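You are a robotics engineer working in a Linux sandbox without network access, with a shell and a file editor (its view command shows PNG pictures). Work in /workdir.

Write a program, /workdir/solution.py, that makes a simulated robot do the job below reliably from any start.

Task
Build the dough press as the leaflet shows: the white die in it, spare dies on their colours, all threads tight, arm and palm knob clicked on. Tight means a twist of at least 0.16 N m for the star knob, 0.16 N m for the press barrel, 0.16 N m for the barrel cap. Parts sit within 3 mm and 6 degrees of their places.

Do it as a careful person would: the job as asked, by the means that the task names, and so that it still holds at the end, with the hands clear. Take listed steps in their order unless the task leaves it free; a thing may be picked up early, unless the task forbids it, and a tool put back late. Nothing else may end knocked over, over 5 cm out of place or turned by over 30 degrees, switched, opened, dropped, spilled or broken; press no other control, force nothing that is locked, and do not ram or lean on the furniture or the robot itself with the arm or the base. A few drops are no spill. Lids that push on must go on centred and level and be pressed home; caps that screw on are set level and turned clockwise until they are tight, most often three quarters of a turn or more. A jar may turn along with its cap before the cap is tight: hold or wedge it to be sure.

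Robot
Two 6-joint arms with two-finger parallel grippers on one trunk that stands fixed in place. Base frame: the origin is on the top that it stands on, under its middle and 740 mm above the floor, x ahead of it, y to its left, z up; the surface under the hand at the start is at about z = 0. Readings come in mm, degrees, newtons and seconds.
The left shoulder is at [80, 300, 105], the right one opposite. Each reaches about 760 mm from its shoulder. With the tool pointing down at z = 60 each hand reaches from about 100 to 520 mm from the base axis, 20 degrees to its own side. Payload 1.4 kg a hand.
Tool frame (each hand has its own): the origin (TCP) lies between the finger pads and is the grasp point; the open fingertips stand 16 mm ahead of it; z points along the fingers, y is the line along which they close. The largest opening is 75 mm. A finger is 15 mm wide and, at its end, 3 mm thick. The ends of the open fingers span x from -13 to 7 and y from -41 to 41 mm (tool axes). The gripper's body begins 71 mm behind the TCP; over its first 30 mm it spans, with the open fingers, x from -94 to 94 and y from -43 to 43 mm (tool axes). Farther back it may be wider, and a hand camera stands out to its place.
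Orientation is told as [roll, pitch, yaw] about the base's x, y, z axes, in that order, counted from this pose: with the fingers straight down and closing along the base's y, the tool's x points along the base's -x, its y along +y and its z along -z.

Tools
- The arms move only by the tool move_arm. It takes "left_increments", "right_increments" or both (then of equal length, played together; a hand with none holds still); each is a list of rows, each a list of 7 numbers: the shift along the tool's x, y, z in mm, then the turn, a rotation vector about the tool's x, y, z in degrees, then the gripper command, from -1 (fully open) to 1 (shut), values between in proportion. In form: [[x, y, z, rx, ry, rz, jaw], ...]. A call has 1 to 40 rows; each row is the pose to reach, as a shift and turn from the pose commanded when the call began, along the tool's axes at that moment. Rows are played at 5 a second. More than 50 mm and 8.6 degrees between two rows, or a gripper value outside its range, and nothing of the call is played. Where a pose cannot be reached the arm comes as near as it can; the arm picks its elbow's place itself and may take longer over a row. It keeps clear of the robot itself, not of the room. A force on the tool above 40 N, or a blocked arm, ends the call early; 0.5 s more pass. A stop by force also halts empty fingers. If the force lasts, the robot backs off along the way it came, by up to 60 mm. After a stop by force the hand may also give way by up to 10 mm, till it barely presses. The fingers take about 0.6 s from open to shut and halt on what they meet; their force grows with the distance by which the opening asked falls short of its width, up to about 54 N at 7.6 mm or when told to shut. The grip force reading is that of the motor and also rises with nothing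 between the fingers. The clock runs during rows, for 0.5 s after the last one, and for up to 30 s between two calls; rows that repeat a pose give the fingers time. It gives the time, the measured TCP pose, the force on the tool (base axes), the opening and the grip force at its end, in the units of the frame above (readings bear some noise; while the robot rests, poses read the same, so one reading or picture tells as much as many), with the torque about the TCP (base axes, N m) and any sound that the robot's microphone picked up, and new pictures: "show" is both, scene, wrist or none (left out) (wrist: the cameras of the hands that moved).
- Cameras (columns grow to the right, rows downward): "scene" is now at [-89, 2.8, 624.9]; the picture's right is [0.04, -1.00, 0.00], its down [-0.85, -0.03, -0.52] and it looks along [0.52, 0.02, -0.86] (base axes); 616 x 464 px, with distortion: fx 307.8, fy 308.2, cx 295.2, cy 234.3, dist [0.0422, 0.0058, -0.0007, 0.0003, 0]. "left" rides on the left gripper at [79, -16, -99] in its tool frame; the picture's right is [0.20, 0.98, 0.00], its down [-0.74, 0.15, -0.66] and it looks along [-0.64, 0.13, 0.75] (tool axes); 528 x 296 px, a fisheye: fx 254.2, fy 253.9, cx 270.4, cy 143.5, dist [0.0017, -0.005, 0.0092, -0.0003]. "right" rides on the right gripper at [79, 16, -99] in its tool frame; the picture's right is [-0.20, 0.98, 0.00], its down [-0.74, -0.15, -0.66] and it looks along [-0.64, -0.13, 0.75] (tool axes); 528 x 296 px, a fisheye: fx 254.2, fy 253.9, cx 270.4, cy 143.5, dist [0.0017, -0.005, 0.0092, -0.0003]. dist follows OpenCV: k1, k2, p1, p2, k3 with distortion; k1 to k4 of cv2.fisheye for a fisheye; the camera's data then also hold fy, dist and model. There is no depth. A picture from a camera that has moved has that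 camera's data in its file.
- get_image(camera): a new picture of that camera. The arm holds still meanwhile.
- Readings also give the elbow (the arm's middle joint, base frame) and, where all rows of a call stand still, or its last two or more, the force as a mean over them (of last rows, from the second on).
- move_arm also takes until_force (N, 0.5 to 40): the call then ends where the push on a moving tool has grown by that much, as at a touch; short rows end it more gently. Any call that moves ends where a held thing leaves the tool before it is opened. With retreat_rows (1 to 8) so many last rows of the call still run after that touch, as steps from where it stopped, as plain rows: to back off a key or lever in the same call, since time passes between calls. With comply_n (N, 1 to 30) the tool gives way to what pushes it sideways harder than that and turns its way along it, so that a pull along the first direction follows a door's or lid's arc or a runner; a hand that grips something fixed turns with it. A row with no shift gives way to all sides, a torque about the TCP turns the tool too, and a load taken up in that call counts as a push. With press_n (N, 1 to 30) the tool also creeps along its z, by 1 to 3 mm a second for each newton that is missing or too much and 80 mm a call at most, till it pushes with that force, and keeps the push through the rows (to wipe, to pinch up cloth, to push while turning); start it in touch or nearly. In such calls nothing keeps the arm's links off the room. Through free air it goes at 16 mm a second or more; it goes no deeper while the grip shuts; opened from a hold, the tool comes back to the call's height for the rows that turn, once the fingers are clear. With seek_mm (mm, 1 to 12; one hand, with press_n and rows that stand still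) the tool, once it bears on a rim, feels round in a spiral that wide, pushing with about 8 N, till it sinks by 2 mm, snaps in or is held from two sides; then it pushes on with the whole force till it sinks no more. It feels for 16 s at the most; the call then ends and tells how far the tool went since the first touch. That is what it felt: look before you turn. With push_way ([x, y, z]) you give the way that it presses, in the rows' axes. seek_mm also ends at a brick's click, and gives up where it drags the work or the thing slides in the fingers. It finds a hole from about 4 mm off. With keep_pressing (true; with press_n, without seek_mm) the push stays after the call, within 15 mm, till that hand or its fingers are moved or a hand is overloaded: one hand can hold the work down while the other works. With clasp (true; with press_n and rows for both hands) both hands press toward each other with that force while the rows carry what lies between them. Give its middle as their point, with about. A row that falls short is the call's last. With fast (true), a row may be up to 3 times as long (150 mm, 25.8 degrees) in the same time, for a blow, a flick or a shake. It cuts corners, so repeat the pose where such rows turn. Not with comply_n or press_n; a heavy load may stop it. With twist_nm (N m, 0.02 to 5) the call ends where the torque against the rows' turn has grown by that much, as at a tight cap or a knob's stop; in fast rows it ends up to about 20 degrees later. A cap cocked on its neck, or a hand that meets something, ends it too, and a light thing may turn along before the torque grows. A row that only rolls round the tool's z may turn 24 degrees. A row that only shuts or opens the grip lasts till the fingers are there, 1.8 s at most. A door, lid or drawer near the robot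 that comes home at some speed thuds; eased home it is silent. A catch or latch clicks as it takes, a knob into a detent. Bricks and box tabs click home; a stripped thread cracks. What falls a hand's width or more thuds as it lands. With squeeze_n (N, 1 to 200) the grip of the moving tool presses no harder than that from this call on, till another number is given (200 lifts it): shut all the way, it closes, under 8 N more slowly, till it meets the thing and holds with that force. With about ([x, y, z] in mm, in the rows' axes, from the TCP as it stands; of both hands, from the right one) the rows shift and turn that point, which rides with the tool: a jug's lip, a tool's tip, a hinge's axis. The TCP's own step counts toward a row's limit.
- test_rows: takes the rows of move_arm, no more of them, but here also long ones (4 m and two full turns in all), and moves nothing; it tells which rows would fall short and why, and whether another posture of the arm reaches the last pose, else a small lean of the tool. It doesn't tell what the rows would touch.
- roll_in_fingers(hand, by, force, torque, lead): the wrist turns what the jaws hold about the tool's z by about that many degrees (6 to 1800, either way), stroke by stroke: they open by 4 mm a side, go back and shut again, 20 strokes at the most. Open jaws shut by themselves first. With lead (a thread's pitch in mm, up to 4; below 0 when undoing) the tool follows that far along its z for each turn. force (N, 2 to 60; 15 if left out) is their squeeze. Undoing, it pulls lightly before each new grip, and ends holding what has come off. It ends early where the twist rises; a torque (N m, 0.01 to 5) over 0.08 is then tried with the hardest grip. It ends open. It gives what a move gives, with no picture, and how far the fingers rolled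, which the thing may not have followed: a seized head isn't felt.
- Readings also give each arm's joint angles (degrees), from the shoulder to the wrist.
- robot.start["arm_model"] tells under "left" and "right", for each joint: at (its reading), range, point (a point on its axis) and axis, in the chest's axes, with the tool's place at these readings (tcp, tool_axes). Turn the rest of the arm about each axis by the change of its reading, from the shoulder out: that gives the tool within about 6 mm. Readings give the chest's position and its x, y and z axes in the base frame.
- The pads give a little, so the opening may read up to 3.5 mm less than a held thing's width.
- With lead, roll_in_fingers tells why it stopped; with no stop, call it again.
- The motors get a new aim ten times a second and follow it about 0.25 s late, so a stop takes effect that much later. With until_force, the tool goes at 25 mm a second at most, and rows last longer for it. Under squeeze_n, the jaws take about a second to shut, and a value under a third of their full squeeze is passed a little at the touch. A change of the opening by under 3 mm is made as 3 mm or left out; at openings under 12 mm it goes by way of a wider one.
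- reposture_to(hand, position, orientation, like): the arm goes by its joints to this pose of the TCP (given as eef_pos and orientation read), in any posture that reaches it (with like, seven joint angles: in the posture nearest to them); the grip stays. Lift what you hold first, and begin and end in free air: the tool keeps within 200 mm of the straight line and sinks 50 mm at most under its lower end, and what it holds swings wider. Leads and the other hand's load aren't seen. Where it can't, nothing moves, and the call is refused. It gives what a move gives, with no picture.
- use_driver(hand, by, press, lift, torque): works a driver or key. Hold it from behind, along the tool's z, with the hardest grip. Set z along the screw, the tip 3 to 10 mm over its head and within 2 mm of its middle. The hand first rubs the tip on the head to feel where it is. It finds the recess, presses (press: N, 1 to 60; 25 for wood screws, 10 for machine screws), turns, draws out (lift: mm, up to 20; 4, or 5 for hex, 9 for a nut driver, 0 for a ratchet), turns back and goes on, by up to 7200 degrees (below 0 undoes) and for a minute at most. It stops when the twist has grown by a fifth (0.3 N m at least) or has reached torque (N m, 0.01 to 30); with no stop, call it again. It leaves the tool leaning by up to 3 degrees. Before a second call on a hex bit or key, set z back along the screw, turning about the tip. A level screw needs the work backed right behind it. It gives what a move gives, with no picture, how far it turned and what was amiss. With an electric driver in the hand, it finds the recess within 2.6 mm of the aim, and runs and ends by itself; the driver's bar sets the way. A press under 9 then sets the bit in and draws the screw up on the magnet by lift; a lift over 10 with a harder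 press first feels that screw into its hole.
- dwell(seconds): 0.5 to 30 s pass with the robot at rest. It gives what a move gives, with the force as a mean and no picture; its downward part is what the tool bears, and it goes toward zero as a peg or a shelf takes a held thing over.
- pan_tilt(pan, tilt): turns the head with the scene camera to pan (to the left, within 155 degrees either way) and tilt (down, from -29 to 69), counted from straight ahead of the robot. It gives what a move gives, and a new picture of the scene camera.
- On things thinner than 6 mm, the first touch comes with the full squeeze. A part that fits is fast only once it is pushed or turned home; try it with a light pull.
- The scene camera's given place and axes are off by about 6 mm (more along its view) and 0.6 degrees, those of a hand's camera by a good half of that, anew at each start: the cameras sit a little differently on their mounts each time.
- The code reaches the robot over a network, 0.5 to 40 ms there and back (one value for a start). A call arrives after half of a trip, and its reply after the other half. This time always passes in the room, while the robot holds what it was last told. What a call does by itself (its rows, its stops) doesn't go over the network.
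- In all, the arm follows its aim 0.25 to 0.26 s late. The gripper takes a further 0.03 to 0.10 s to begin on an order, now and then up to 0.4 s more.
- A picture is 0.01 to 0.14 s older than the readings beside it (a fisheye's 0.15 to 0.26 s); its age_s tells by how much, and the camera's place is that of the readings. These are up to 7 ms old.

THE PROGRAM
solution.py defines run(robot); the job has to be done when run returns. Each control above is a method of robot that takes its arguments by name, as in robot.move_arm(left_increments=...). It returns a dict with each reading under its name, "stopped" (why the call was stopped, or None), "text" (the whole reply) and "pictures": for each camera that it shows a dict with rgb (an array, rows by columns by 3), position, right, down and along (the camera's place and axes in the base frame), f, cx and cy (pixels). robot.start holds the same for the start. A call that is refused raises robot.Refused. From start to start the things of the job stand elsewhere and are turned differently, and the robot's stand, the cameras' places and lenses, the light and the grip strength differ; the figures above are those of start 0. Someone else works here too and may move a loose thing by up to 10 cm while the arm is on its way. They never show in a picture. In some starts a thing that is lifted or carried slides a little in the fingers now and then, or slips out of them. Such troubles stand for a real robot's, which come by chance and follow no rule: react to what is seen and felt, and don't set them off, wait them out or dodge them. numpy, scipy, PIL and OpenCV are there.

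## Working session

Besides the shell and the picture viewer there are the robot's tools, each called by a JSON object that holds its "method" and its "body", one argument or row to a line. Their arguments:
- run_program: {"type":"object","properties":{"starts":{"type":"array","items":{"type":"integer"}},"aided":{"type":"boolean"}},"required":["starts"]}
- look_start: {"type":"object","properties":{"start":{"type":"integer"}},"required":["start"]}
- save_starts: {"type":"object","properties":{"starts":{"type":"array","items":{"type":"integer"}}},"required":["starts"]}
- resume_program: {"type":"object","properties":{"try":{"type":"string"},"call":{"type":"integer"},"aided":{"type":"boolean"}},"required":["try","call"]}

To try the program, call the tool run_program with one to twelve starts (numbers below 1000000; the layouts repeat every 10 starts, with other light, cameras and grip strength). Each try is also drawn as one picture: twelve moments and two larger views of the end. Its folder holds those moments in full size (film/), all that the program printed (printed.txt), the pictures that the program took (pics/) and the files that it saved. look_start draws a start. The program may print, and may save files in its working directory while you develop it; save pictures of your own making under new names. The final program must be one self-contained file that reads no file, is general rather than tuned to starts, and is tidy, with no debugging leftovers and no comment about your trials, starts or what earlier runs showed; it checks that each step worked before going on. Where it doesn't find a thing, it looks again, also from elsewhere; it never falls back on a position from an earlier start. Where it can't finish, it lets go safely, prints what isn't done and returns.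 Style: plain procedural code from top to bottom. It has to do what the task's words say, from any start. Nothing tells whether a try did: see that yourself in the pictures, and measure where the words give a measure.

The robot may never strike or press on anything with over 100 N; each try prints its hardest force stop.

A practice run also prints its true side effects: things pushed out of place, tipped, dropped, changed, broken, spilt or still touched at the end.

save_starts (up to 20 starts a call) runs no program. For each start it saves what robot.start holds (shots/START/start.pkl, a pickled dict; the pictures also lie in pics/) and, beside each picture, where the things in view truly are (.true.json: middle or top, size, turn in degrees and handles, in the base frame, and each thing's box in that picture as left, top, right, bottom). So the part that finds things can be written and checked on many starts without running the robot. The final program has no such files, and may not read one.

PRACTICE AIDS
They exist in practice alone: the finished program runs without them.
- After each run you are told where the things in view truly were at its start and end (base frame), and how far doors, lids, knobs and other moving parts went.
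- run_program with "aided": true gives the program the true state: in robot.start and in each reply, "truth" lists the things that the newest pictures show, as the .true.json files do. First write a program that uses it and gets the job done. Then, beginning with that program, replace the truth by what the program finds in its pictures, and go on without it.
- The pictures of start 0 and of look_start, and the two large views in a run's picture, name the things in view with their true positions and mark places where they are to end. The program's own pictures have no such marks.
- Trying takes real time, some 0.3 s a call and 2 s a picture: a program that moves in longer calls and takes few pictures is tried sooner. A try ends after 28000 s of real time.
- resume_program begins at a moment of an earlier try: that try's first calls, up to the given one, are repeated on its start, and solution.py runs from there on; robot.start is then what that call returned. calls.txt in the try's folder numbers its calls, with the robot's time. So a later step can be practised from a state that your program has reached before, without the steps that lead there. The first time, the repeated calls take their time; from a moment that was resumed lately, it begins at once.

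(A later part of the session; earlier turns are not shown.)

```bash
cd /workdir; cat src/47_find.py
```

```text
# ---------------------------------------------------------------- finding things
# A tint is log(red / green), log(blue / green) and log(brightness), less those of the table's wood.

def dots(r, z, x=0.0, y=0.0, count=8):
    a = np.arange(count) * 2 * np.pi / count
    return np.c_[x + r * np.cos(a), y + r * np.sin(a), np.full(count, z)]


TINTS = {'red': ((0.68, 0.18, -0.38), (0.14, 0.13, 0.4)), 'yellow': ((0.07, -0.83, -0.35), (0.1, 0.26, 0.5)),
         'green': ((-0.76, -0.19, -0.45), (0.15, 0.12, 0.4)), 'blue': ((-0.58, 0.78, -0.38), (0.14, 0.13, 0.4)),
         'white': ((-0.17, 0.28, 0.28), (0.06, 0.08, 0.3)), 'orange': ((0.44, -0.44, -0.35), (0.11, 0.18, 0.4)),
         'steel': ((-0.18, 0.29, -0.25), (0.07, 0.09, 0.4)), 'black': ((-0.16, 0.29, -0.85), (0.08, 0.12, 0.3)),
         'brass': ((0.15, -0.95, -0.55), (0.15, 0.3, 0.7)), 'neck': ((0.02, -0.25, -0.4), (0.1, 0.3, 0.45)),
         'wood': ((0.03, 0.0, -0.15), (0.07, 0.09, 0.4)), 'pale wood': ((-0.03, 0.03, 0.15), (0.05, 0.07, 0.35)),
         'dark wood': ((0.085, 0.02, -0.36), (0.035, 0.07, 0.22)), 'napkin': ((-0.36, 0.06, -0.5), (0.11, 0.11, 0.65))}
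PATCHES = {**{name: {name[:-4]: np.r_[dots(18, 12), dots(8, 12, count=4)]} for name in [*POCKETS, 'white die']},
           'stand': {'white': np.array([(x, y, 16) for x in (-122, -80, -20, 70, 122) for y in (-5, 62)]),
                     **{name[:-4]: dots(8, 12, x, POCKET_ROW, 3) for name, x in POCKETS.items()}},
           'leaflet': {'white': np.array([(134 * f - 96, y, 265 * f) for f in (0.03, 0.3, 0.6, 0.9) for y in (-203, -60, 100, 203)])},
           **dict.fromkeys(['left board', 'right board'], {'dark wood': outline(corners(112, 112), 8, gap=40)[:, :3]}),
           'cleaning pin': {'orange': line((0, 0, 26), (0, 0, 60), gap=5)[:, :3]}, 'drip cup': {'steel': np.r_[dots(16, 33), dots(6, 33, count=3)]},
           'press arm': {'white': np.array([(x, y, 11) for x in (-11, 20, 34, 48) for y in (-5, 5)]), 'neck': dots(24, 19, 90)},
           'star knob': {'black': dots(11, 19)}, 'barrel': {'brass': np.r_[dots(22, 6, count=6), dots(20, 43, count=5), dots(20, 78, count=6)]},
           'plunger': {'white': dots(16, 6), 'steel': line((0, 0, 25), (0, 0, 110), gap=10)[:, :3]},
           'barrel cap': {'brass': np.r_[dots(25, 14), dots(14, 16, count=4)]},
           'palm knob': {'pale wood': np.r_[dots(13, 30), dots(4, 33, count=3)]}}
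RESTS = {'cleaning pin': (0, 90), 'star knob': (0, 90), 'barrel': (0, 93), 'plunger': (0, 100), 'palm knob': (0, 65, 90)}
FIXTURES = ('stand', 'leaflet', 'left board', 'right board')
ON_THE_LEFT = ('left board', *POCKETS, 'white die', 'cleaning pin', 'drip cup')
TABLE = np.array([[-70.0, -540.0], [660.0, 730.0]])
NOWHERE = shift(-5000)


def lost(name):
    return where(name)[0, 3] < -2000


def support(x, y):
    """The height of the surface at a place, and how far the nearest edge of a board or of the stand's plate is."""
    stand, *boards = ((abs(apply(inv(where(name)), np.stack([x, y, 0 * x], -1))[..., :2]) - half).max(-1)
                      for name, half in (('stand', (134, 74)), ('left board', 125), ('right board', 125)))
    return np.where(stand < 0, PLATE_TOP, 8.0 * (np.min(boards, 0) < 0)), abs(np.array([stand, *boards])).min(0)


def ground(picture, but=()):
    """For every third pixel, the point of the table behind it, and whether no arm or known thing but these is in the way."""
    eye = where(picture['camera'])
    if 'rays' not in picture:
        pixels = np.stack(np.meshgrid(*(np.arange(1.0, n, 3) for n in picture['level'].shape[::-1])), -1)
        lens = np.array([[picture['f'], 0, picture['cx']], [0, picture['fy'], picture['cy']], [0, 0, 1]])
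        model = cv2.fisheye if picture['model'] == 'fisheye' else cv2
        rays = model.undistortPoints(pixels.reshape(-1, 1, 2), lens, np.array(picture['dist'], float))[:, 0]
        picture['rays'] = np.c_[rays, np.ones(len(rays))], in_frame(picture, pixels)
    rays, usable = picture['rays']
    points = rays * ((eye[2, 3] - 9) / np.maximum(-rays @ eye[2, :3], 1e-3))[:, None]
    placed = apply(eye, points)
    free = usable.ravel() & (abs(placed[:, :2] - TABLE.mean(0)) < (TABLE[1] - TABLE[0]) / 2 + 300).all(1)
    free[free] = ~shaded(np.zeros(3), points[free], *picture['arms'])
    free[free] = unhidden(points[free], covers(eye, but))
    return placed.reshape(*usable.shape, 3), free.reshape(usable.shape)


def tints_of(picture, but=()):
    """Each pixel's tint, and whether it may show a thing that is not yet known."""
    points, free = ground(picture, but)
    logs = np.log(picture['smooth'] + 6) @ np.array([[1, -1, 0], [0, -1, 1], [1 / 3] * 3], np.float32).T
    bare = free & (abs(points[..., :2] - (300, 50)) < (260, 500)).all(-1)
    if bare.sum() > 1500 and not but:
        on_board = support(*points[bare][:, :2].T)[0][:, None] > 0
        JOB['wood'][picture['camera']] = np.median(logs[1::3, 1::3][bare] - on_board * TINTS['dark wood'][0], 0)
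    free = cv2.resize(free.astype(np.float32), None, fx=3, fy=3)
    return logs - JOB['wood'].get(picture['camera'], (0.26, -0.43, 4.67)), np.pad(free, (0, 2))[:logs.shape[0], :logs.shape[1]]


def likeness(tints, colour):
    """How like a colour each pixel is, and how unlike the table."""
    own, table = (1 / (1 + (((tints - TINTS[c][0]) / TINTS[c][1]) ** 2).sum(-1) ** 2 / 16) for c in (colour, 'wood'))
    return own if 'wood' in colour else own * own / (own + table)


def colour_merit(name, picture, maps, free, poses):
    """How well the thing's colours are seen where these poses put them, and how little of the first is seen around."""
    def share(values, points):
        at = np.round(project(picture, points)).astype(int)
        u, v = np.clip(at[..., 0], 0, free.shape[1] - 1), np.clip(at[..., 1], 0, free.shape[0] - 1)
        weights = free[v, u] * (points[..., 2] > 0)
        return (values[v, u] * weights).sum(-1) / np.maximum(weights.sum(-1), 0.6 * weights.shape[-1])

    T, form, patches = inv(where(picture['camera'])) @ poses, SHAPES[name], PATCHES[name]
    inner = np.mean([share(maps[colour], apply(T, points)) for colour, points in patches.items()], 0)
    if name in FIXTURES:
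        halo = apply(T, (form['edges'][::len(form['edges']) // 20, :3] - form['middle']) * 1.12 + form['middle'])
    else:
        halo = apply(T, next(iter(patches.values())).mean(0)[None]) + dots(min(form['size'], 50) + 8, 0, count=12)
    return inner, share(maps[next(iter(patches))], halo) * (name != 'stand')


def fallen(name):
    """Whether a part has slipped or gone missing; it may then lie on its side, or on the stand's plate."""
    return name in JOB['fallen']


def mark(pose, name):
    """A thing's place and lean, as one point."""
    return np.r_[apply(pose, SHAPES[name]['middle'][None])[0, :2], lean(pose) / 2]


def resting_poses(name, lying):
    """The ways in which a thing may stand, and perhaps lie, its middle over the origin."""
    form, poses = SHAPES[name], []
    for tilt in RESTS.get(name, (0,)) if lying else (0,):
        T = turn('y', tilt) @ shift(*-form['middle'])
        T = shift(z=-apply(T, form['edges'][:, :3])[:, 2].min()) @ T if tilt else shift(*-form['middle'][:2])
        headings = (np.arange(-135, -44, 7.5) if name == 'stand' else np.arange(-16, 17, 8) if name in FIXTURES
                    else np.arange(0, 360, 15) if tilt or name == 'press arm' else [0])
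        poses += list(turn('z', np.array(headings)) @ T)
    return np.array(poses)


def leaning_poses(name, pose):
    """A guessed pose, and those in which the part would lean if an edge is under it."""
    centre, rim = apply(pose, SHAPES[name]['middle'][None])[0], dots(min(SHAPES[name]['size'], 26), 0, count=24)
    downhill = -support(*(centre + rim)[:, :2].T)[0] @ rim
    if name in (*FIXTURES, 'cleaning pin') or lean(pose) or norm(downhill) < 1:
        return [pose]
    axes = shift(*centre) @ turn('z', angle(downhill[1], downhill[0]))
    return axes @ turn('y', np.arange(0, 700 / SHAPES[name]['size'], 14)) @ inv(axes) @ pose


def resting_doubt(name, pose):
    """How far from a guessed pose a thing may lie; at a board's edge it may lean."""
    middle, size = SHAPES[name]['middle'], SHAPES[name]['size']
    centre = apply(pose, middle[None])[0]
    if name in FIXTURES:
        cov = spread((9, 9, 0.3), (0.15, 0.15, 3))
    else:
        leaning = support(*centre[:2])[1] < size
        heading = 18 if name == 'star knob' else 7
        cov = spread((4, 4, 3), (9, 9, heading)) if leaning else spread((4, 4, 0.7), (1.5, 1.5, heading))
    carry = adjoint(inv(pose) @ shift(*centre))
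    return carry @ cov @ carry.T


def come_to_rest(name, pose, eye):
    """Slides a seen pose along the line of sight till the thing rests, flat or leaning on a board's edge; gives its doubt too."""
    form = SHAPES[name]
    centre = apply(pose, form['middle'][None])[0]
    way, tilt = angle(pose[1, 2], pose[0, 2]), lean(pose)
    rest = min(RESTS.get(name, (0,)), key=lambda rest: abs(rest - tilt))
    level = turn('z', way) @ turn('y', rest - tilt) @ turn('z', -way) @ shift(*-centre) @ pose
    ways, tilts = np.meshgrid(np.arange(0, 360, 10), np.arange(0, 33, 1.5))
    tries = turn('z', ways) @ turn('y', tilts) @ turn('z', -ways) @ level
    points = apply(tries, form['edges'][::2, :3]) - (0, 0, form['edges'][:, 2].min())
    for _ in range(3):
        heights = (support(points[..., 0] + centre[0], points[..., 1] + centre[1])[0] - points[..., 2]).max(-1) + 0.01 * tilts
        heights[np.cumsum(heights > heights[0, 0] + 0.3, 0) > 0] = np.inf
        centre = centre + (centre - eye) * (heights.min() - centre[2]) / (centre - eye)[2]
    best = np.unravel_index(heights.argmin(), heights.shape)
    slant = min(7, 250 / form['size']) if support(*centre[:2])[1] < 9 else 3 if tilts[best] else 1
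    carry = adjoint(inv(tries[best]))
    return shift(*centre) @ tries[best], carry @ spread((50, 50, 0.5 + slant / 4), (slant, slant, 18)) @ carry.T


def clearance(points, but=()):
    """How far points are from the robot's feet and the known things that stand on the table or the boards."""
    gaps = distance(TRUNK['solids'], points)
    for name in known_things():
        if name not in (*but, *FLAT):
            gaps = np.minimum(gaps, distance(SHAPES[name]['solids'], apply(inv(where(name)), points)))
    return gaps


def middle_of(name):
    return apply(where(name), SHAPES[name]['middle'][None])[0]


def expected(name):
    """Where a lost thing is looked for first: where it last was, or else on its side of the stand."""
    if name in JOB['last'] or name == 'stand':
        return JOB['last'].get(name, TABLE.mean(0))
    return middle_of('stand')[:2] + ((280, 0) if name == 'leaflet' else (20, 290 if name in ON_THE_LEFT else -290))


def lose(name):
    if not lost(name):
        JOB['last'][name] = middle_of(name)[:2]
    believe(name, NOWHERE, spread(0, 0))


def dismiss(name):
    """Gives up a sighting that may have been false."""
    JOB['not at'].setdefault(name, []).append(mark(where(name), name))
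    believe(name, NOWHERE, spread(0, 0))


def sightings(name, picture, tints, free):
    """Fits of a lost thing at the places where its colours are, each with its merit."""
    form, eye, under = SHAPES[name], where(picture['camera']), ['stand'] * fallen(name)
    rests = resting_poses(name, name == 'barrel' or fallen(name))
    maps = {colour: likeness(tints, colour) for colour in PATCHES[name]}
    if name == 'palm knob':
        grey = picture['channels'][..., 0] + 6
        around = cv2.medianBlur(np.minimum(grey, 255).astype(np.uint8), 31 if picture['camera'] == 'scene camera' else 81)
        maps['pale wood'] *= np.clip((grey / around - 1.02) / 0.1, 0, 1)
    low, high = expected(name) + [[-170], [170]] if name in FIXTURES else TABLE
    gap = 10 if name in FIXTURES else 5
    x, y = (a.ravel() for a in np.mgrid[low[0]:high[0]:gap, low[1]:high[1]:gap])
    places = shift(x, y, support(x, y)[0] * (name not in FIXTURES))
    if name not in FIXTURES:
        glow = cv2.dilate(cv2.blur(next(iter(maps.values())) * free, (3, 3)), np.ones((21, 21)))
        patch = apply(rests, next(iter(PATCHES[name].values()))).mean(1)
        at = project(picture, apply(inv(eye), places[:, None, :3, 3] + patch[::2]))
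        at = np.clip(at, 0, np.array(free.shape[::-1]) - 1).astype(int)
        places = places[(glow[at[..., 1], at[..., 0]].max(1) > 0.25) & (clearance(places[:, :3, 3] + (0, 0, 4), under) > 8)]
    if not len(places):
        return []
    merits = np.array([np.subtract(*colour_merit(name, picture, maps, free, places @ rest)) for rest in rests])
    least, found = max(0.12, 0.4 * merits.max()), []
    for _ in range(3 if name in FIXTURES else 10 if fallen(name) else 6):
        if merits.max() < least:
            break
        around = norm((places - places[merits.max(0).argmax()])[:, :2, 3], axis=1) < max(25, 0.45 * form['size'])
        here, merits = merits * around, merits * ~around
        likely = np.flatnonzero(here.max(1) >= here.max() * (0.75 if lean(rests[-1]) else 1))
        for i, guess in [(i, guess) for k, i in zip(likely, here[likely].argmax(1)) for guess in leaning_poses(name, places[i] @ rests[k])]:
            believe(name, guess, resting_doubt(name, guess))
            seen = match(name, picture, 0)
            if seen:
                inner, outer = colour_merit(name, picture, maps, free, eye @ seen['pose'])
                whole = unhidden(apply(seen['pose'], edge_points(form, seen['pose'])), [(form, seen['pose'], -0.15)]) @ form['edges'][:, 7]
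                place = places[i, :3, 3] + (0, 0, 4)
                merit = (seen['match'] * np.sqrt(max(inner - 0.7 * outer, 0)) * (seen['amount'] / whole) ** 0.3
                         / (1 + (norm(place[:2] - expected(name)) / 520) ** 4) * (0.8 if place[2] > PLATE_TOP else 1)
                         * 0.7 ** sum(norm(mark(guess, name) - other) < 20 for other in JOB['not at'].get(name, [])))
                found.append({**seen, 'name': name, 'guess': guess, 'place': place, 'merit': merit, 'under': under})
    believe(name, NOWHERE, spread(0, 0))
    return found


def scan(picture, names):
    """Looks for those of the things that are lost all over a picture; the best sightings take their places first."""
    names = [name for name in names if lost(name)]
    tinted = {down: tints_of(picture, ['stand'] * down) for down in set(map(fallen, names))}
    found = [seen for name in names for seen in sightings(name, picture, *tinted[fallen(name)])]
    for seen in sorted((seen for seen in found if seen['merit'] > 0.44), key=lambda seen: -seen['merit']):
        name, eye = seen['name'], where(picture['camera'])
        gaps = clearance(np.r_[[seen['place']], apply(eye @ seen['pose'], SHAPES[name]['edges'][::4, :3])], seen['under'])
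        if lost(name) and (name in FIXTURES or gaps[0] > 12 and gaps.min() > -7):
            if name in FIXTURES or name == 'cleaning pin' and not lean(seen['guess']):
                believe(name, seen['guess'], resting_doubt(name, seen['guess']) + spread((50, 50, 0), (0, 0, 10)))
            else:
                believe(name, *come_to_rest(name, eye @ seen['pose'], eye[:3, 3]))
                doubt(name, spread(1, 8) * (norm(seen['pose'][:3, 3]) < 350))
            learn_fit(name, picture['camera'], seen, 1 if name in FIXTURES else 2)
    if lost('holder') and not lost('cleaning pin'):
        believe('holder', shift(*middle_of('cleaning pin')[:2]), spread(0, 0))


def chart_walls(picture):
    """Notes where the table ends at the walls."""
    tints, (points, free) = tints_of(picture)[0], ground(picture)
    wood = np.maximum(likeness(tints, 'wood'), likeness(tints, 'dark wood'))[1::3, 1::3]
    for k, middle in enumerate((-280, 340)):
        strip = free & (abs(points[..., 1 - k] - middle) < 110) & (points[..., k] > 420)
        order = np.argsort(points[strip][:, k])
        if len(order) > 40:
            JOB['walls'][k] = points[strip][order[np.cumsum(wood[strip][order] - 0.5).argmax()], k]


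def chart_napkin(picture):
    """Adds what a picture shows of the checked napkin to the places that it is known to cover."""
    tints, unknown = tints_of(picture)
    x, y = np.mgrid[TABLE[0, 0]:JOB['walls'][0]:4, TABLE[0, 1]:JOB['walls'][1]:4]
    places = np.stack([x, y, 0 * x + 6], -1)
    at = project(picture, apply(inv(where(picture['camera'])), places)).astype(np.float32)
    cloth = cv2.remap(cv2.blur(likeness(tints, 'napkin') * unknown, (3, 3)), at, None, cv2.INTER_LINEAR) > 0.5
    cloth |= napkin_gap(places) < 2.5
    cloth = cv2.morphologyEx(cloth.astype(np.uint8), cv2.MORPH_OPEN, np.ones((3, 3)))
    cloth = cv2.morphologyEx(cloth, cv2.MORPH_CLOSE, cv2.getStructuringElement(cv2.MORPH_ELLIPSE, (11, 11)))
    labels = cv2.connectedComponents(cloth)[1]
    areas = np.bincount(labels.ravel(), cloth.ravel())
    if areas.max() > 150:
        JOB['napkin'] = places[labels == areas.argmax(), :2]


def napkin_share(name, picture):
    """How much of a part's top has the napkin's colour."""
    points = apply(relative(name, picture['camera'])[0], np.vstack([dots(r, 2 * SHAPES[name]['middle'][2], count=r) for r in (6, 12, 18)]))
    cloth = likeness(tints_of(picture)[0], 'napkin').astype(np.float32)
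    return (cv2.remap(cloth, project(picture, points)[None].astype(np.float32), None, cv2.INTER_LINEAR) > 0.6).mean()


def napkin_gap(points):
    return cKDTree(JOB['napkin']).query(points[..., :2])[0]
```

```bash
cd /workdir; cat src/60_plan.py src/65_seek.py
```

```text
# ---------------------------------------------------------------- choosing grips
# A grip is the tool's pose in the part's frame. Round parts may be taken from any side and set down in any turn.

def grips(heights, depth, tilts, width, headings=(0,), x=0.0, seating=0.0):
    """Grips whose pads meet the part at these heights, so far ahead of the TCP, with the tool tilted about its closing line."""
    return [{'pose': shift(x, 0, height) @ turn('z', heading) @ turn('y', -tilt) @ DOWN @ shift(z=-depth), 'depth': depth,
             'width': width, 'cost': (tilt / 25) ** 2, 'seating': seating}
            for height, tilt, heading in itertools.product(heights, tilts, headings)]


BARRED = 1000.0
ARM_RING = 90.0
MILD = (-40, -30, -20, -10, 0, 10, 20, 30, 40)
STEEP = MILD + (-75, -62, -50, 50, 62, 75)
ACROSS_AXIS = (-88, -75, -68, -62, -55, 55, 62, 68, 75, 88)
FROM_BELOW = (-135, -120, -105, 105, 120, 135)
GRIPS = {**dict.fromkeys([*POCKETS, 'white die'], grips([9], 12.5, MILD, 46) + grips([10], 11.5, MILD, 46, seating=2)),
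         'cleaning pin': grips([48], 5, STEEP, 13) + grips([48], 13, ACROSS_AXIS, 13, seating=2)
         + grips([40], 13, FROM_BELOW, 13, seating=BARRED),
         'drip cup': grips([22], 5, STEEP, 52),
         'press arm': grips([8], 11.5, MILD, 31.6, (0, 180))
         + grips([8], 11.5, MILD[::2], 66, np.add.outer((0, 180), (-50, -25, 0, 25, 50)).ravel(), ARM_RING, BARRED),
         'star knob': grips([14], 9.5, STEEP, 36),
         'barrel': grips([45, 60], 2, STEEP + (88,), 53) + grips([35], 2, FROM_BELOW, 53, seating=BARRED),
         'plunger': grips([88], 4, STEEP, 9.8) + grips([68], 4, (-10, -5, 0, 5, 10), 9.8, seating=BARRED)
         + grips([88], 11, ACROSS_AXIS, 9.8, seating=2) + grips([5], 6, FROM_BELOW, 46, seating=BARRED),
         'barrel cap': grips([10, 12], 10, STEEP, 60), 'palm knob': grips([23.5], 8, STEEP, 40)}

# Each part: what it goes on, its place there, the rims on its way (their height above that place, and how far the part
# must sink past them to count as in), and how it is made fast.
STEPS = {**{name: ('stand', shift(x, POCKET_ROW, POCKET_FLOOR), [(4, 1.3)], 'laid') for name, x in POCKETS.items()},
         'cleaning pin': ('stand', shift(*PIN_BLOCK, 17.5), [(20.5, 2.5)], 'laid'),
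         'drip cup': ('stand', shift(*PRESS_AXIS, POCKET_FLOOR), [(4, 1.8)], 'laid'),
         'press arm': ('stand', shift(*POST, 95), [(25, 2.5), (10.3, 2.5)], 'clicked'),
         'star knob': ('stand', shift(*POST, 107), [(13, 2)], 'screwed'),
         'white die': ('press arm', shift(ARM_RING, 0, 14.8), [(4.9, 1.5)], 'laid'),
         'barrel': ('press arm', shift(ARM_RING, 0, 12.4), [(14.4, 2.5), (7.3, 0.8)], 'screwed'),
         'plunger': ('barrel', shift(z=14.4), [(70.6, 2.5)], 'laid'),
         'barrel cap': ('barrel', shift(z=73), [(45, 2.5), (12, 2)], 'screwed'),
         'palm knob': ('plunger', shift(z=101), [(14, 2)], 'clicked')}


def column(name, key):
    return np.array([grip[key] for grip in GRIPS[name]])


def turns_of(name, step):
    """The turns about its axis that make no difference to a part."""
    return np.zeros(1) if name == 'press arm' else np.arange(0, 360.0, step)


def hover(name):
    """The height over its seat at which a part is clear of all rims; the cap's hole lies deep in its skirt."""
    return STEPS[name][2][0][0] + (26 if name == 'barrel cap' else 14)


def wide(name):
    return min(75, column(name, 'width').max() + 20)


def backed_off(name, grip):
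    """The grip drawn back along the fingers till their tips are clear of the part; the plunger's rod may stay between them."""
    points = apply(inv(grip), SHAPES[name]['edges'][::5, :3])
    ahead = np.where(abs(points[..., 0] + 10) < 45, points[..., 2], np.inf).min(-1)
    return grip @ shift(z=np.maximum(ahead - TIP - 16, -40 if name == 'plunger' else -np.inf))


def whim(shape):
    """Random costs that grow with each failed try, so that the next one is made differently."""
    return np.random.default_rng(JOB['tries']).uniform(0, 3 * JOB['tries'], shape)


def strain_of(hand, poses, opening, *skip):
    """What it costs to pass through tool poses, the first of them at the work; rows are choices.

    A hand that holds its part already may go a little nearer to the limits.
    """
    q = joints_for(hand, poses)
    spare, leeway = slack(hand, q).min(-1), 4 if load_of(hand) else 2
    costs = np.full(spare.shape, BARRED)
    able = spare > -leeway
    if able.any():
        q, spare = q[able], spare[able]
        gap = room(hand, q, opening, skip=skip, finger_worth=5, others=[PARKED]).min(-1)
        costs[able] = (BARRED * (gap < 4 - 3 * leeway) + (np.maximum(22 - gap, 0) / 7) ** 2
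                       + (np.maximum(10 - spare, 0) / 5) ** 2 + 6 * np.maximum(-spare, 0)
                       + (q[:, 0, 5] / 90) ** 2 + ((q[:, 0, 4] - 90) / 45) ** 2 + (np.maximum(60 - q[:, 0, 2], 0) / 25) ** 2)
    return costs


def handling_costs(hand, name, pose, grip, rise, sunk=0.0):
    """The cost of taking or leaving a part at these poses with these grips."""
    at = shift(z=sunk) @ pose @ grip
    away = shift(z=sunk) @ pose @ backed_off(name, grip)
    return strain_of(hand, np.stack([at, (at + away) / 2, away, shift(z=rise) @ at], -3), wide(name), name)


def cloth_risk(name, tool):
    """How much nearer than 16 mm the napkin is to the fingertips or to what lies between them."""
    tips = np.array([(x, y * wide(name) / 2, TIP) for x in (-6, 6) for y in (-1, -0.7, 0, 0.7, 1)])
    return np.maximum(16 - napkin_gap(apply(tool, tips)).min(-1), 0)


def taking_costs(hand, name, pose):
    """For each grip and each side of the part."""
    grip = turn('z', turns_of(name, 15)) @ column(name, 'pose')[:, None]
    return handling_costs(hand, name, pose, grip, 30) + column(name, 'cost')[:, None] + cloth_risk(name, pose @ grip)


def seat_of(name):
    parent, seat = STEPS[name][:2]
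    return where(parent) @ seat


def seating_costs(hand, name, grip):
    """For each of these grips and each turn of the part on its seat.

    An arm is less steady when it reaches far, and a thread needs room to be turned clockwise.
    """
    fastening = STEPS[name][3]
    seats = seat_of(name) @ turn('z', turns_of(name, 10))
    costs = handling_costs(hand, name, seats, grip[:, None], hover(name), 2.5 if fastening == 'laid' else 0.5)
    costs += (max(norm(seats[0, :2, 3] - (60, 300 * SIDE[hand])) - 400, 0) / 30) ** 2
    if fastening == 'screwed':
        turning = strain_of(hand, (seats @ grip[:, None])[:, :, None], wide(name), name)
        stroke = np.cumprod([np.roll(turning, k, 1) < 12 for k in range(1, 10)], 0).sum(0)
        costs = costs + 0.5 * (9 - stroke) + BARRED * (stroke < 4)
    return costs


def free_places(name, lying=False):
    """Level places where a part can stand or lie for a while, the roomiest first."""
    x, y = np.mgrid[40:570:6.0, -350:510:6.0]
    height, edge = support(x, y)
    points = np.stack([x, y, height + 6], -1)
    gaps = np.min([clearance(points, [name]), distance(TRUNK['solids'], points) - 30, napkin_gap(points) - 20,
                   norm(points - middle_of('holder'), axis=-1) - 22, np.where(edge < 7, 0, FAR)], 0)
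    middles = np.mgrid[15:len(x) - 15:2, 15:len(x.T) - 15:2].reshape(2, -1)
    places, rests = [], resting_poses(name, lying)[::2]
    for rest in rests[(lean(rests) > 80) == lying]:
        footprint = apply(rest, edge_points(SHAPES[name], shift(100, 0, -3000) @ rest))[:, :2]
        least = gaps[tuple(middles[:, :, None] + np.unique(np.round(footprint / 6).astype(int), axis=0).T[:, None])].min(1)
        merit = np.where(least > 16, least - 0.05 * abs(y[tuple(middles)] - where('stand')[1, 3] + 100), -BARRED)
        for _ in range(4 if lying else 14):
            if merit.max() > -BARRED:
                i, j = middles[:, merit.argmax()]
                merit[norm(middles.T - (i, j), axis=1) < 9] = -BARRED
                places.append(shift(x[i, j], y[i, j], height[i, j]) @ rest)
    return places


def body_cost(hand, name, grip):
    """What it costs if the robot would stop short of a grip, or of places 4 or 9 mm beside it, to keep clear of itself."""
    park(other_hand(hand))
    arm, at = JOB[hand], where(name) @ grip
    beside = shift(*np.r_[dots(4, 0, count=4), dots(9, 0, count=4)].T) @ at
    q = joints_for(hand, np.array([where(name) @ backed_off(name, grip), at, shift(z=30) @ at, *beside]))
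    q = q - bend_terms(hand, q[1], 0) @ arm['bends']
    poses = forward(hand, np.r_[np.linspace(arm['command'], PARKED, 10)[:-1], np.linspace(PARKED, q[0], 14)[:-1], q])
    rows = np.c_[untwist(inv(poses[0]) @ poses[1:]), np.full(len(poses) - 1, 1 - wide(name) / 37.5)]
    barred = re.search(r"row (\d+): the arm would meet the robot's body", act('test_rows', **{hand + '_increments': rows.tolist()})['text'])
    return (12, 40, BARRED)[min(2, (len(rows) - int(barred[1])) // 4)] if barred else 0


def plan(name):
    """The hand and grip with which to take a part, and the place to set it down if it has to be taken anew (else None)."""
    pose, sides = where(name), turns_of(name, 15)
    taking = {hand: taking_costs(hand, name, pose) + whim((len(GRIPS[name]), 1)) + whim(len(sides)) for hand in SIDE}
    seating = {hand: seating_costs(hand, name, column(name, 'pose')).min(1) + column(name, 'cost') + column(name, 'seating')
               for hand in SIDE}
    choices = [(taking[hand] + seating[hand][:, None], hand, None) for hand in SIDE]
    for lying, fair in [(False, 10)] * (name != 'cleaning pin') + [(True, BARRED)]:
        for place in free_places(name, lying) if min(costs.min() for costs, _, _ in choices) > fair else []:
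            there = {hand: taking_costs(hand, name, place).min(1) for hand in SIDE}
            onward = min((there[hand] + seating[hand]).min() for hand in SIDE)
            detour = 8 + 0.005 * norm((place - pose)[:2, 3])
            choices += [(taking[hand] + there[hand][:, None] + onward + detour, hand, place) for hand in SIDE]
    tested = set()
    while len(tested) < 60:
        costs, hand, place = min(choices, key=lambda choice: choice[0].min())
        if costs.min() >= BARRED:
            break
        style, side = np.unravel_index(costs.argmin(), costs.shape)
        grip = {**GRIPS[name][style], 'pose': turn('z', sides[side]) @ GRIPS[name][style]['pose']}
        extra = 0 if (hand, style, side) in tested else body_cost(hand, name, grip['pose'])
        if not extra:
            return hand, grip, place
        tested.add((hand, style, side))
        for costs, other, _ in choices:
            costs[style, side] += extra * (other == hand)
    JOB['fallen'].add(name)
    dismiss(name)
    raise RuntimeError('found no grip for the %s' % name)


# ---------------------------------------------------------------- keeping track of the table

def find_anew(names, picture):
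    """Looks for things afresh; those that the picture does not show are taken to be where they were."""
    before = {name: (thing['pose'], JOB['cov'][thing['rows'], thing['rows']].copy(), thing['on'])
              for name, thing in JOB['things'].items() if name in names}
    last = dict(JOB['last'])
    for name in names:
        lose(name)
    scan(picture, names)
    JOB['last'] = last
    for name in names:
        if lost(name) or name in JOB['done'] and norm(offset(name)[:2]) < 12:
            believe(name, *before[name])
        elif name in JOB['done']:
            JOB['done'].remove(name)


def follow_stand(picture):
    if spot('stand', picture, (0, NUDGED)) is False:
        find_anew(['stand'], picture)


def review(picture):
    """Follows the loose things that are no longer where they were."""
    follow_stand(picture)
    movable = [name for name in known_things() if loose(name) or name in (*FIXTURES[1:], *POCKETS) and not holder_of(name)]
    fits = {name: match(name, picture, spread(1.5, 1.5)) for name in movable}
    find_anew([name for name, seen in fits.items() if seen and seen['amount'] > 25 and seen['match'] < 0.55], picture)


def turn_head(pan, tilt):
    return take_in('scene', act('pan_tilt', pan=float(pan), tilt=float(tilt))['pictures']['scene'])


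def look_over(picture):
    """Finds all that is lost in a picture of the head camera."""
    review(picture)
    scan(picture, ['stand'])
    if not lost('stand'):
        scan(picture, FIXTURES)
        scan(picture, STEPS)


def survey():
    """Raises the arms and looks over the whole table; the head ends facing the stand."""
    for hand in SIDE:
        park(hand)
    picture = turn_head(25, 58)
    look_over(picture)
    chart_walls(picture)
    chart_napkin(picture)
    if any(map(lost, SHAPES)):
        look_over(turn_head(-22, 60))
    if lost('stand'):
        raise RuntimeError('the stand is not to be seen')
    look_over(turn_head(angle(*(middle_of('stand') - where('head')[:3, 3])[1::-1]) - 8, 57))


def calibrate(hand):
    """Learns an arm's errors by looking at the stand from two places; the head camera tells if that was moved meanwhile."""
    park(other_hand(hand))
    for along, near in ((-100, 260), (70, 200)):
        for point in apply(where('stand'), np.array([(way * along * SIDE[hand], 0, PLATE_TOP) for way in (1, 0, -1)])):
            if watch(hand, point, ['stand'], hand + ' camera' if near < 250 else None, near):
                break
        follow_stand(look('scene'))
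        picture = look(hand)
        if not spot('stand', picture):
            forget_bends(hand, 1)
            raise RuntimeError('the %s hand does not see the stand where it was' % hand)
        spot(hand + ' board', picture, least=0.6)


def fold_napkin(near):
    """Pinches the napkin's edge next to a place, if a hand gets there, and lays it back towards the napkin's middle."""
    cloth = JOB['napkin']
    edge = cloth[norm(cloth - near, axis=1).argmin()]
    way = np.r_[unit(cloth.mean(0) - edge), 0]
    inward, headings, tilts = (a.ravel() for a in np.meshgrid((35, 45, 55), np.arange(0, 360, 15), np.arange(0, 61, 10)))
    tips = shift(*edge, 1.5 + 5 * np.sin(np.radians(tilts))) @ shift(*np.outer(way, inward))
    pinch = tips @ turn('z', headings) @ turn('y', -tilts) @ DOWN @ shift(z=-TIP)
    stops = shift(*(np.outer((0, 0, 60, 60, 60), way) + np.outer((0, 60, 55, 30, 95), (0, 0, 1))).T) @ pinch[:, None]
    hand = 'left' if edge[1] > 0 else 'right'
    costs = strain_of(hand, stops, 44) + (tilts / 30) ** 2 + ((inward - 40) / 12) ** 2 + whim(len(tilts))
    if costs.min() >= BARRED:
        return
    pinch, above, carried, laid, clear = stops[costs.argmin()]
    park(other_hand(hand))
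    JOB[hand]['opening'] = 44.0
    travel(hand, joints_for(hand, above))
    glide(hand, pinch, 8, force=(0, 0, -1))
    if set_jaws(hand, 0, 20) < 20:
        glide(hand, above, rest=0)
        glide(hand, carried, rest=0)
        glide(hand, laid)
        above = clear
    set_jaws(hand, 55)
    glide(hand, above, rest=0)
    JOB['napkin'] = NOWHERE[None, :2, 3]
    survey()


def look_closely(name):
    """Has a hand's camera find out how a part lies; tells whether the napkin lies on it."""
    hand = 'left' if middle_of(name)[1] > 0 else 'right'
    park(other_hand(hand))
    if not watch(hand, middle_of(name), [name], near=220):
        return False
    picture = look(hand)
    if napkin_gap(middle_of(name)) < 70:
        spot(name, picture)
        chart_napkin(picture)
        if napkin_share(name, picture) > 0.17:
            return True
    find_anew([name], picture)
    return False


def seek(name):
    """Finds a lost part: with the head camera, then with the hands' cameras, and at last under the napkin."""
    if lost(name):
        survey()
    if lost(name) and not fallen(name) and (name in JOB['last'] or name in JOB['not at'] or JOB['tries']):
        JOB['fallen'].add(name)
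        survey()
    for aside in ((170, -110), (170, 110), (-90, 140), (-90, -140)):
        point = np.r_[np.clip(expected(name) + aside, TABLE[0] + 100, JOB['walls'] - 130), 10]
        hand = 'left' if point[1] > 0 else 'right'
        if lost(name):
            park(other_hand(hand))
        if lost(name) and watch(hand, point, [], near=270):
            picture = look(hand)
            spot('stand', picture, (0, NUDGED))
            scan(picture, [name])
    if lost(name) and JOB['not at'].pop(name, None) and JOB['tries'] % 2:
        survey()
    for _ in range(3):
        if lost(name) and napkin_gap(expected(name)) < 280:
            fold_napkin(expected(name))
    if lost(name):
        raise RuntimeError('the %s is not to be found' % name)
```

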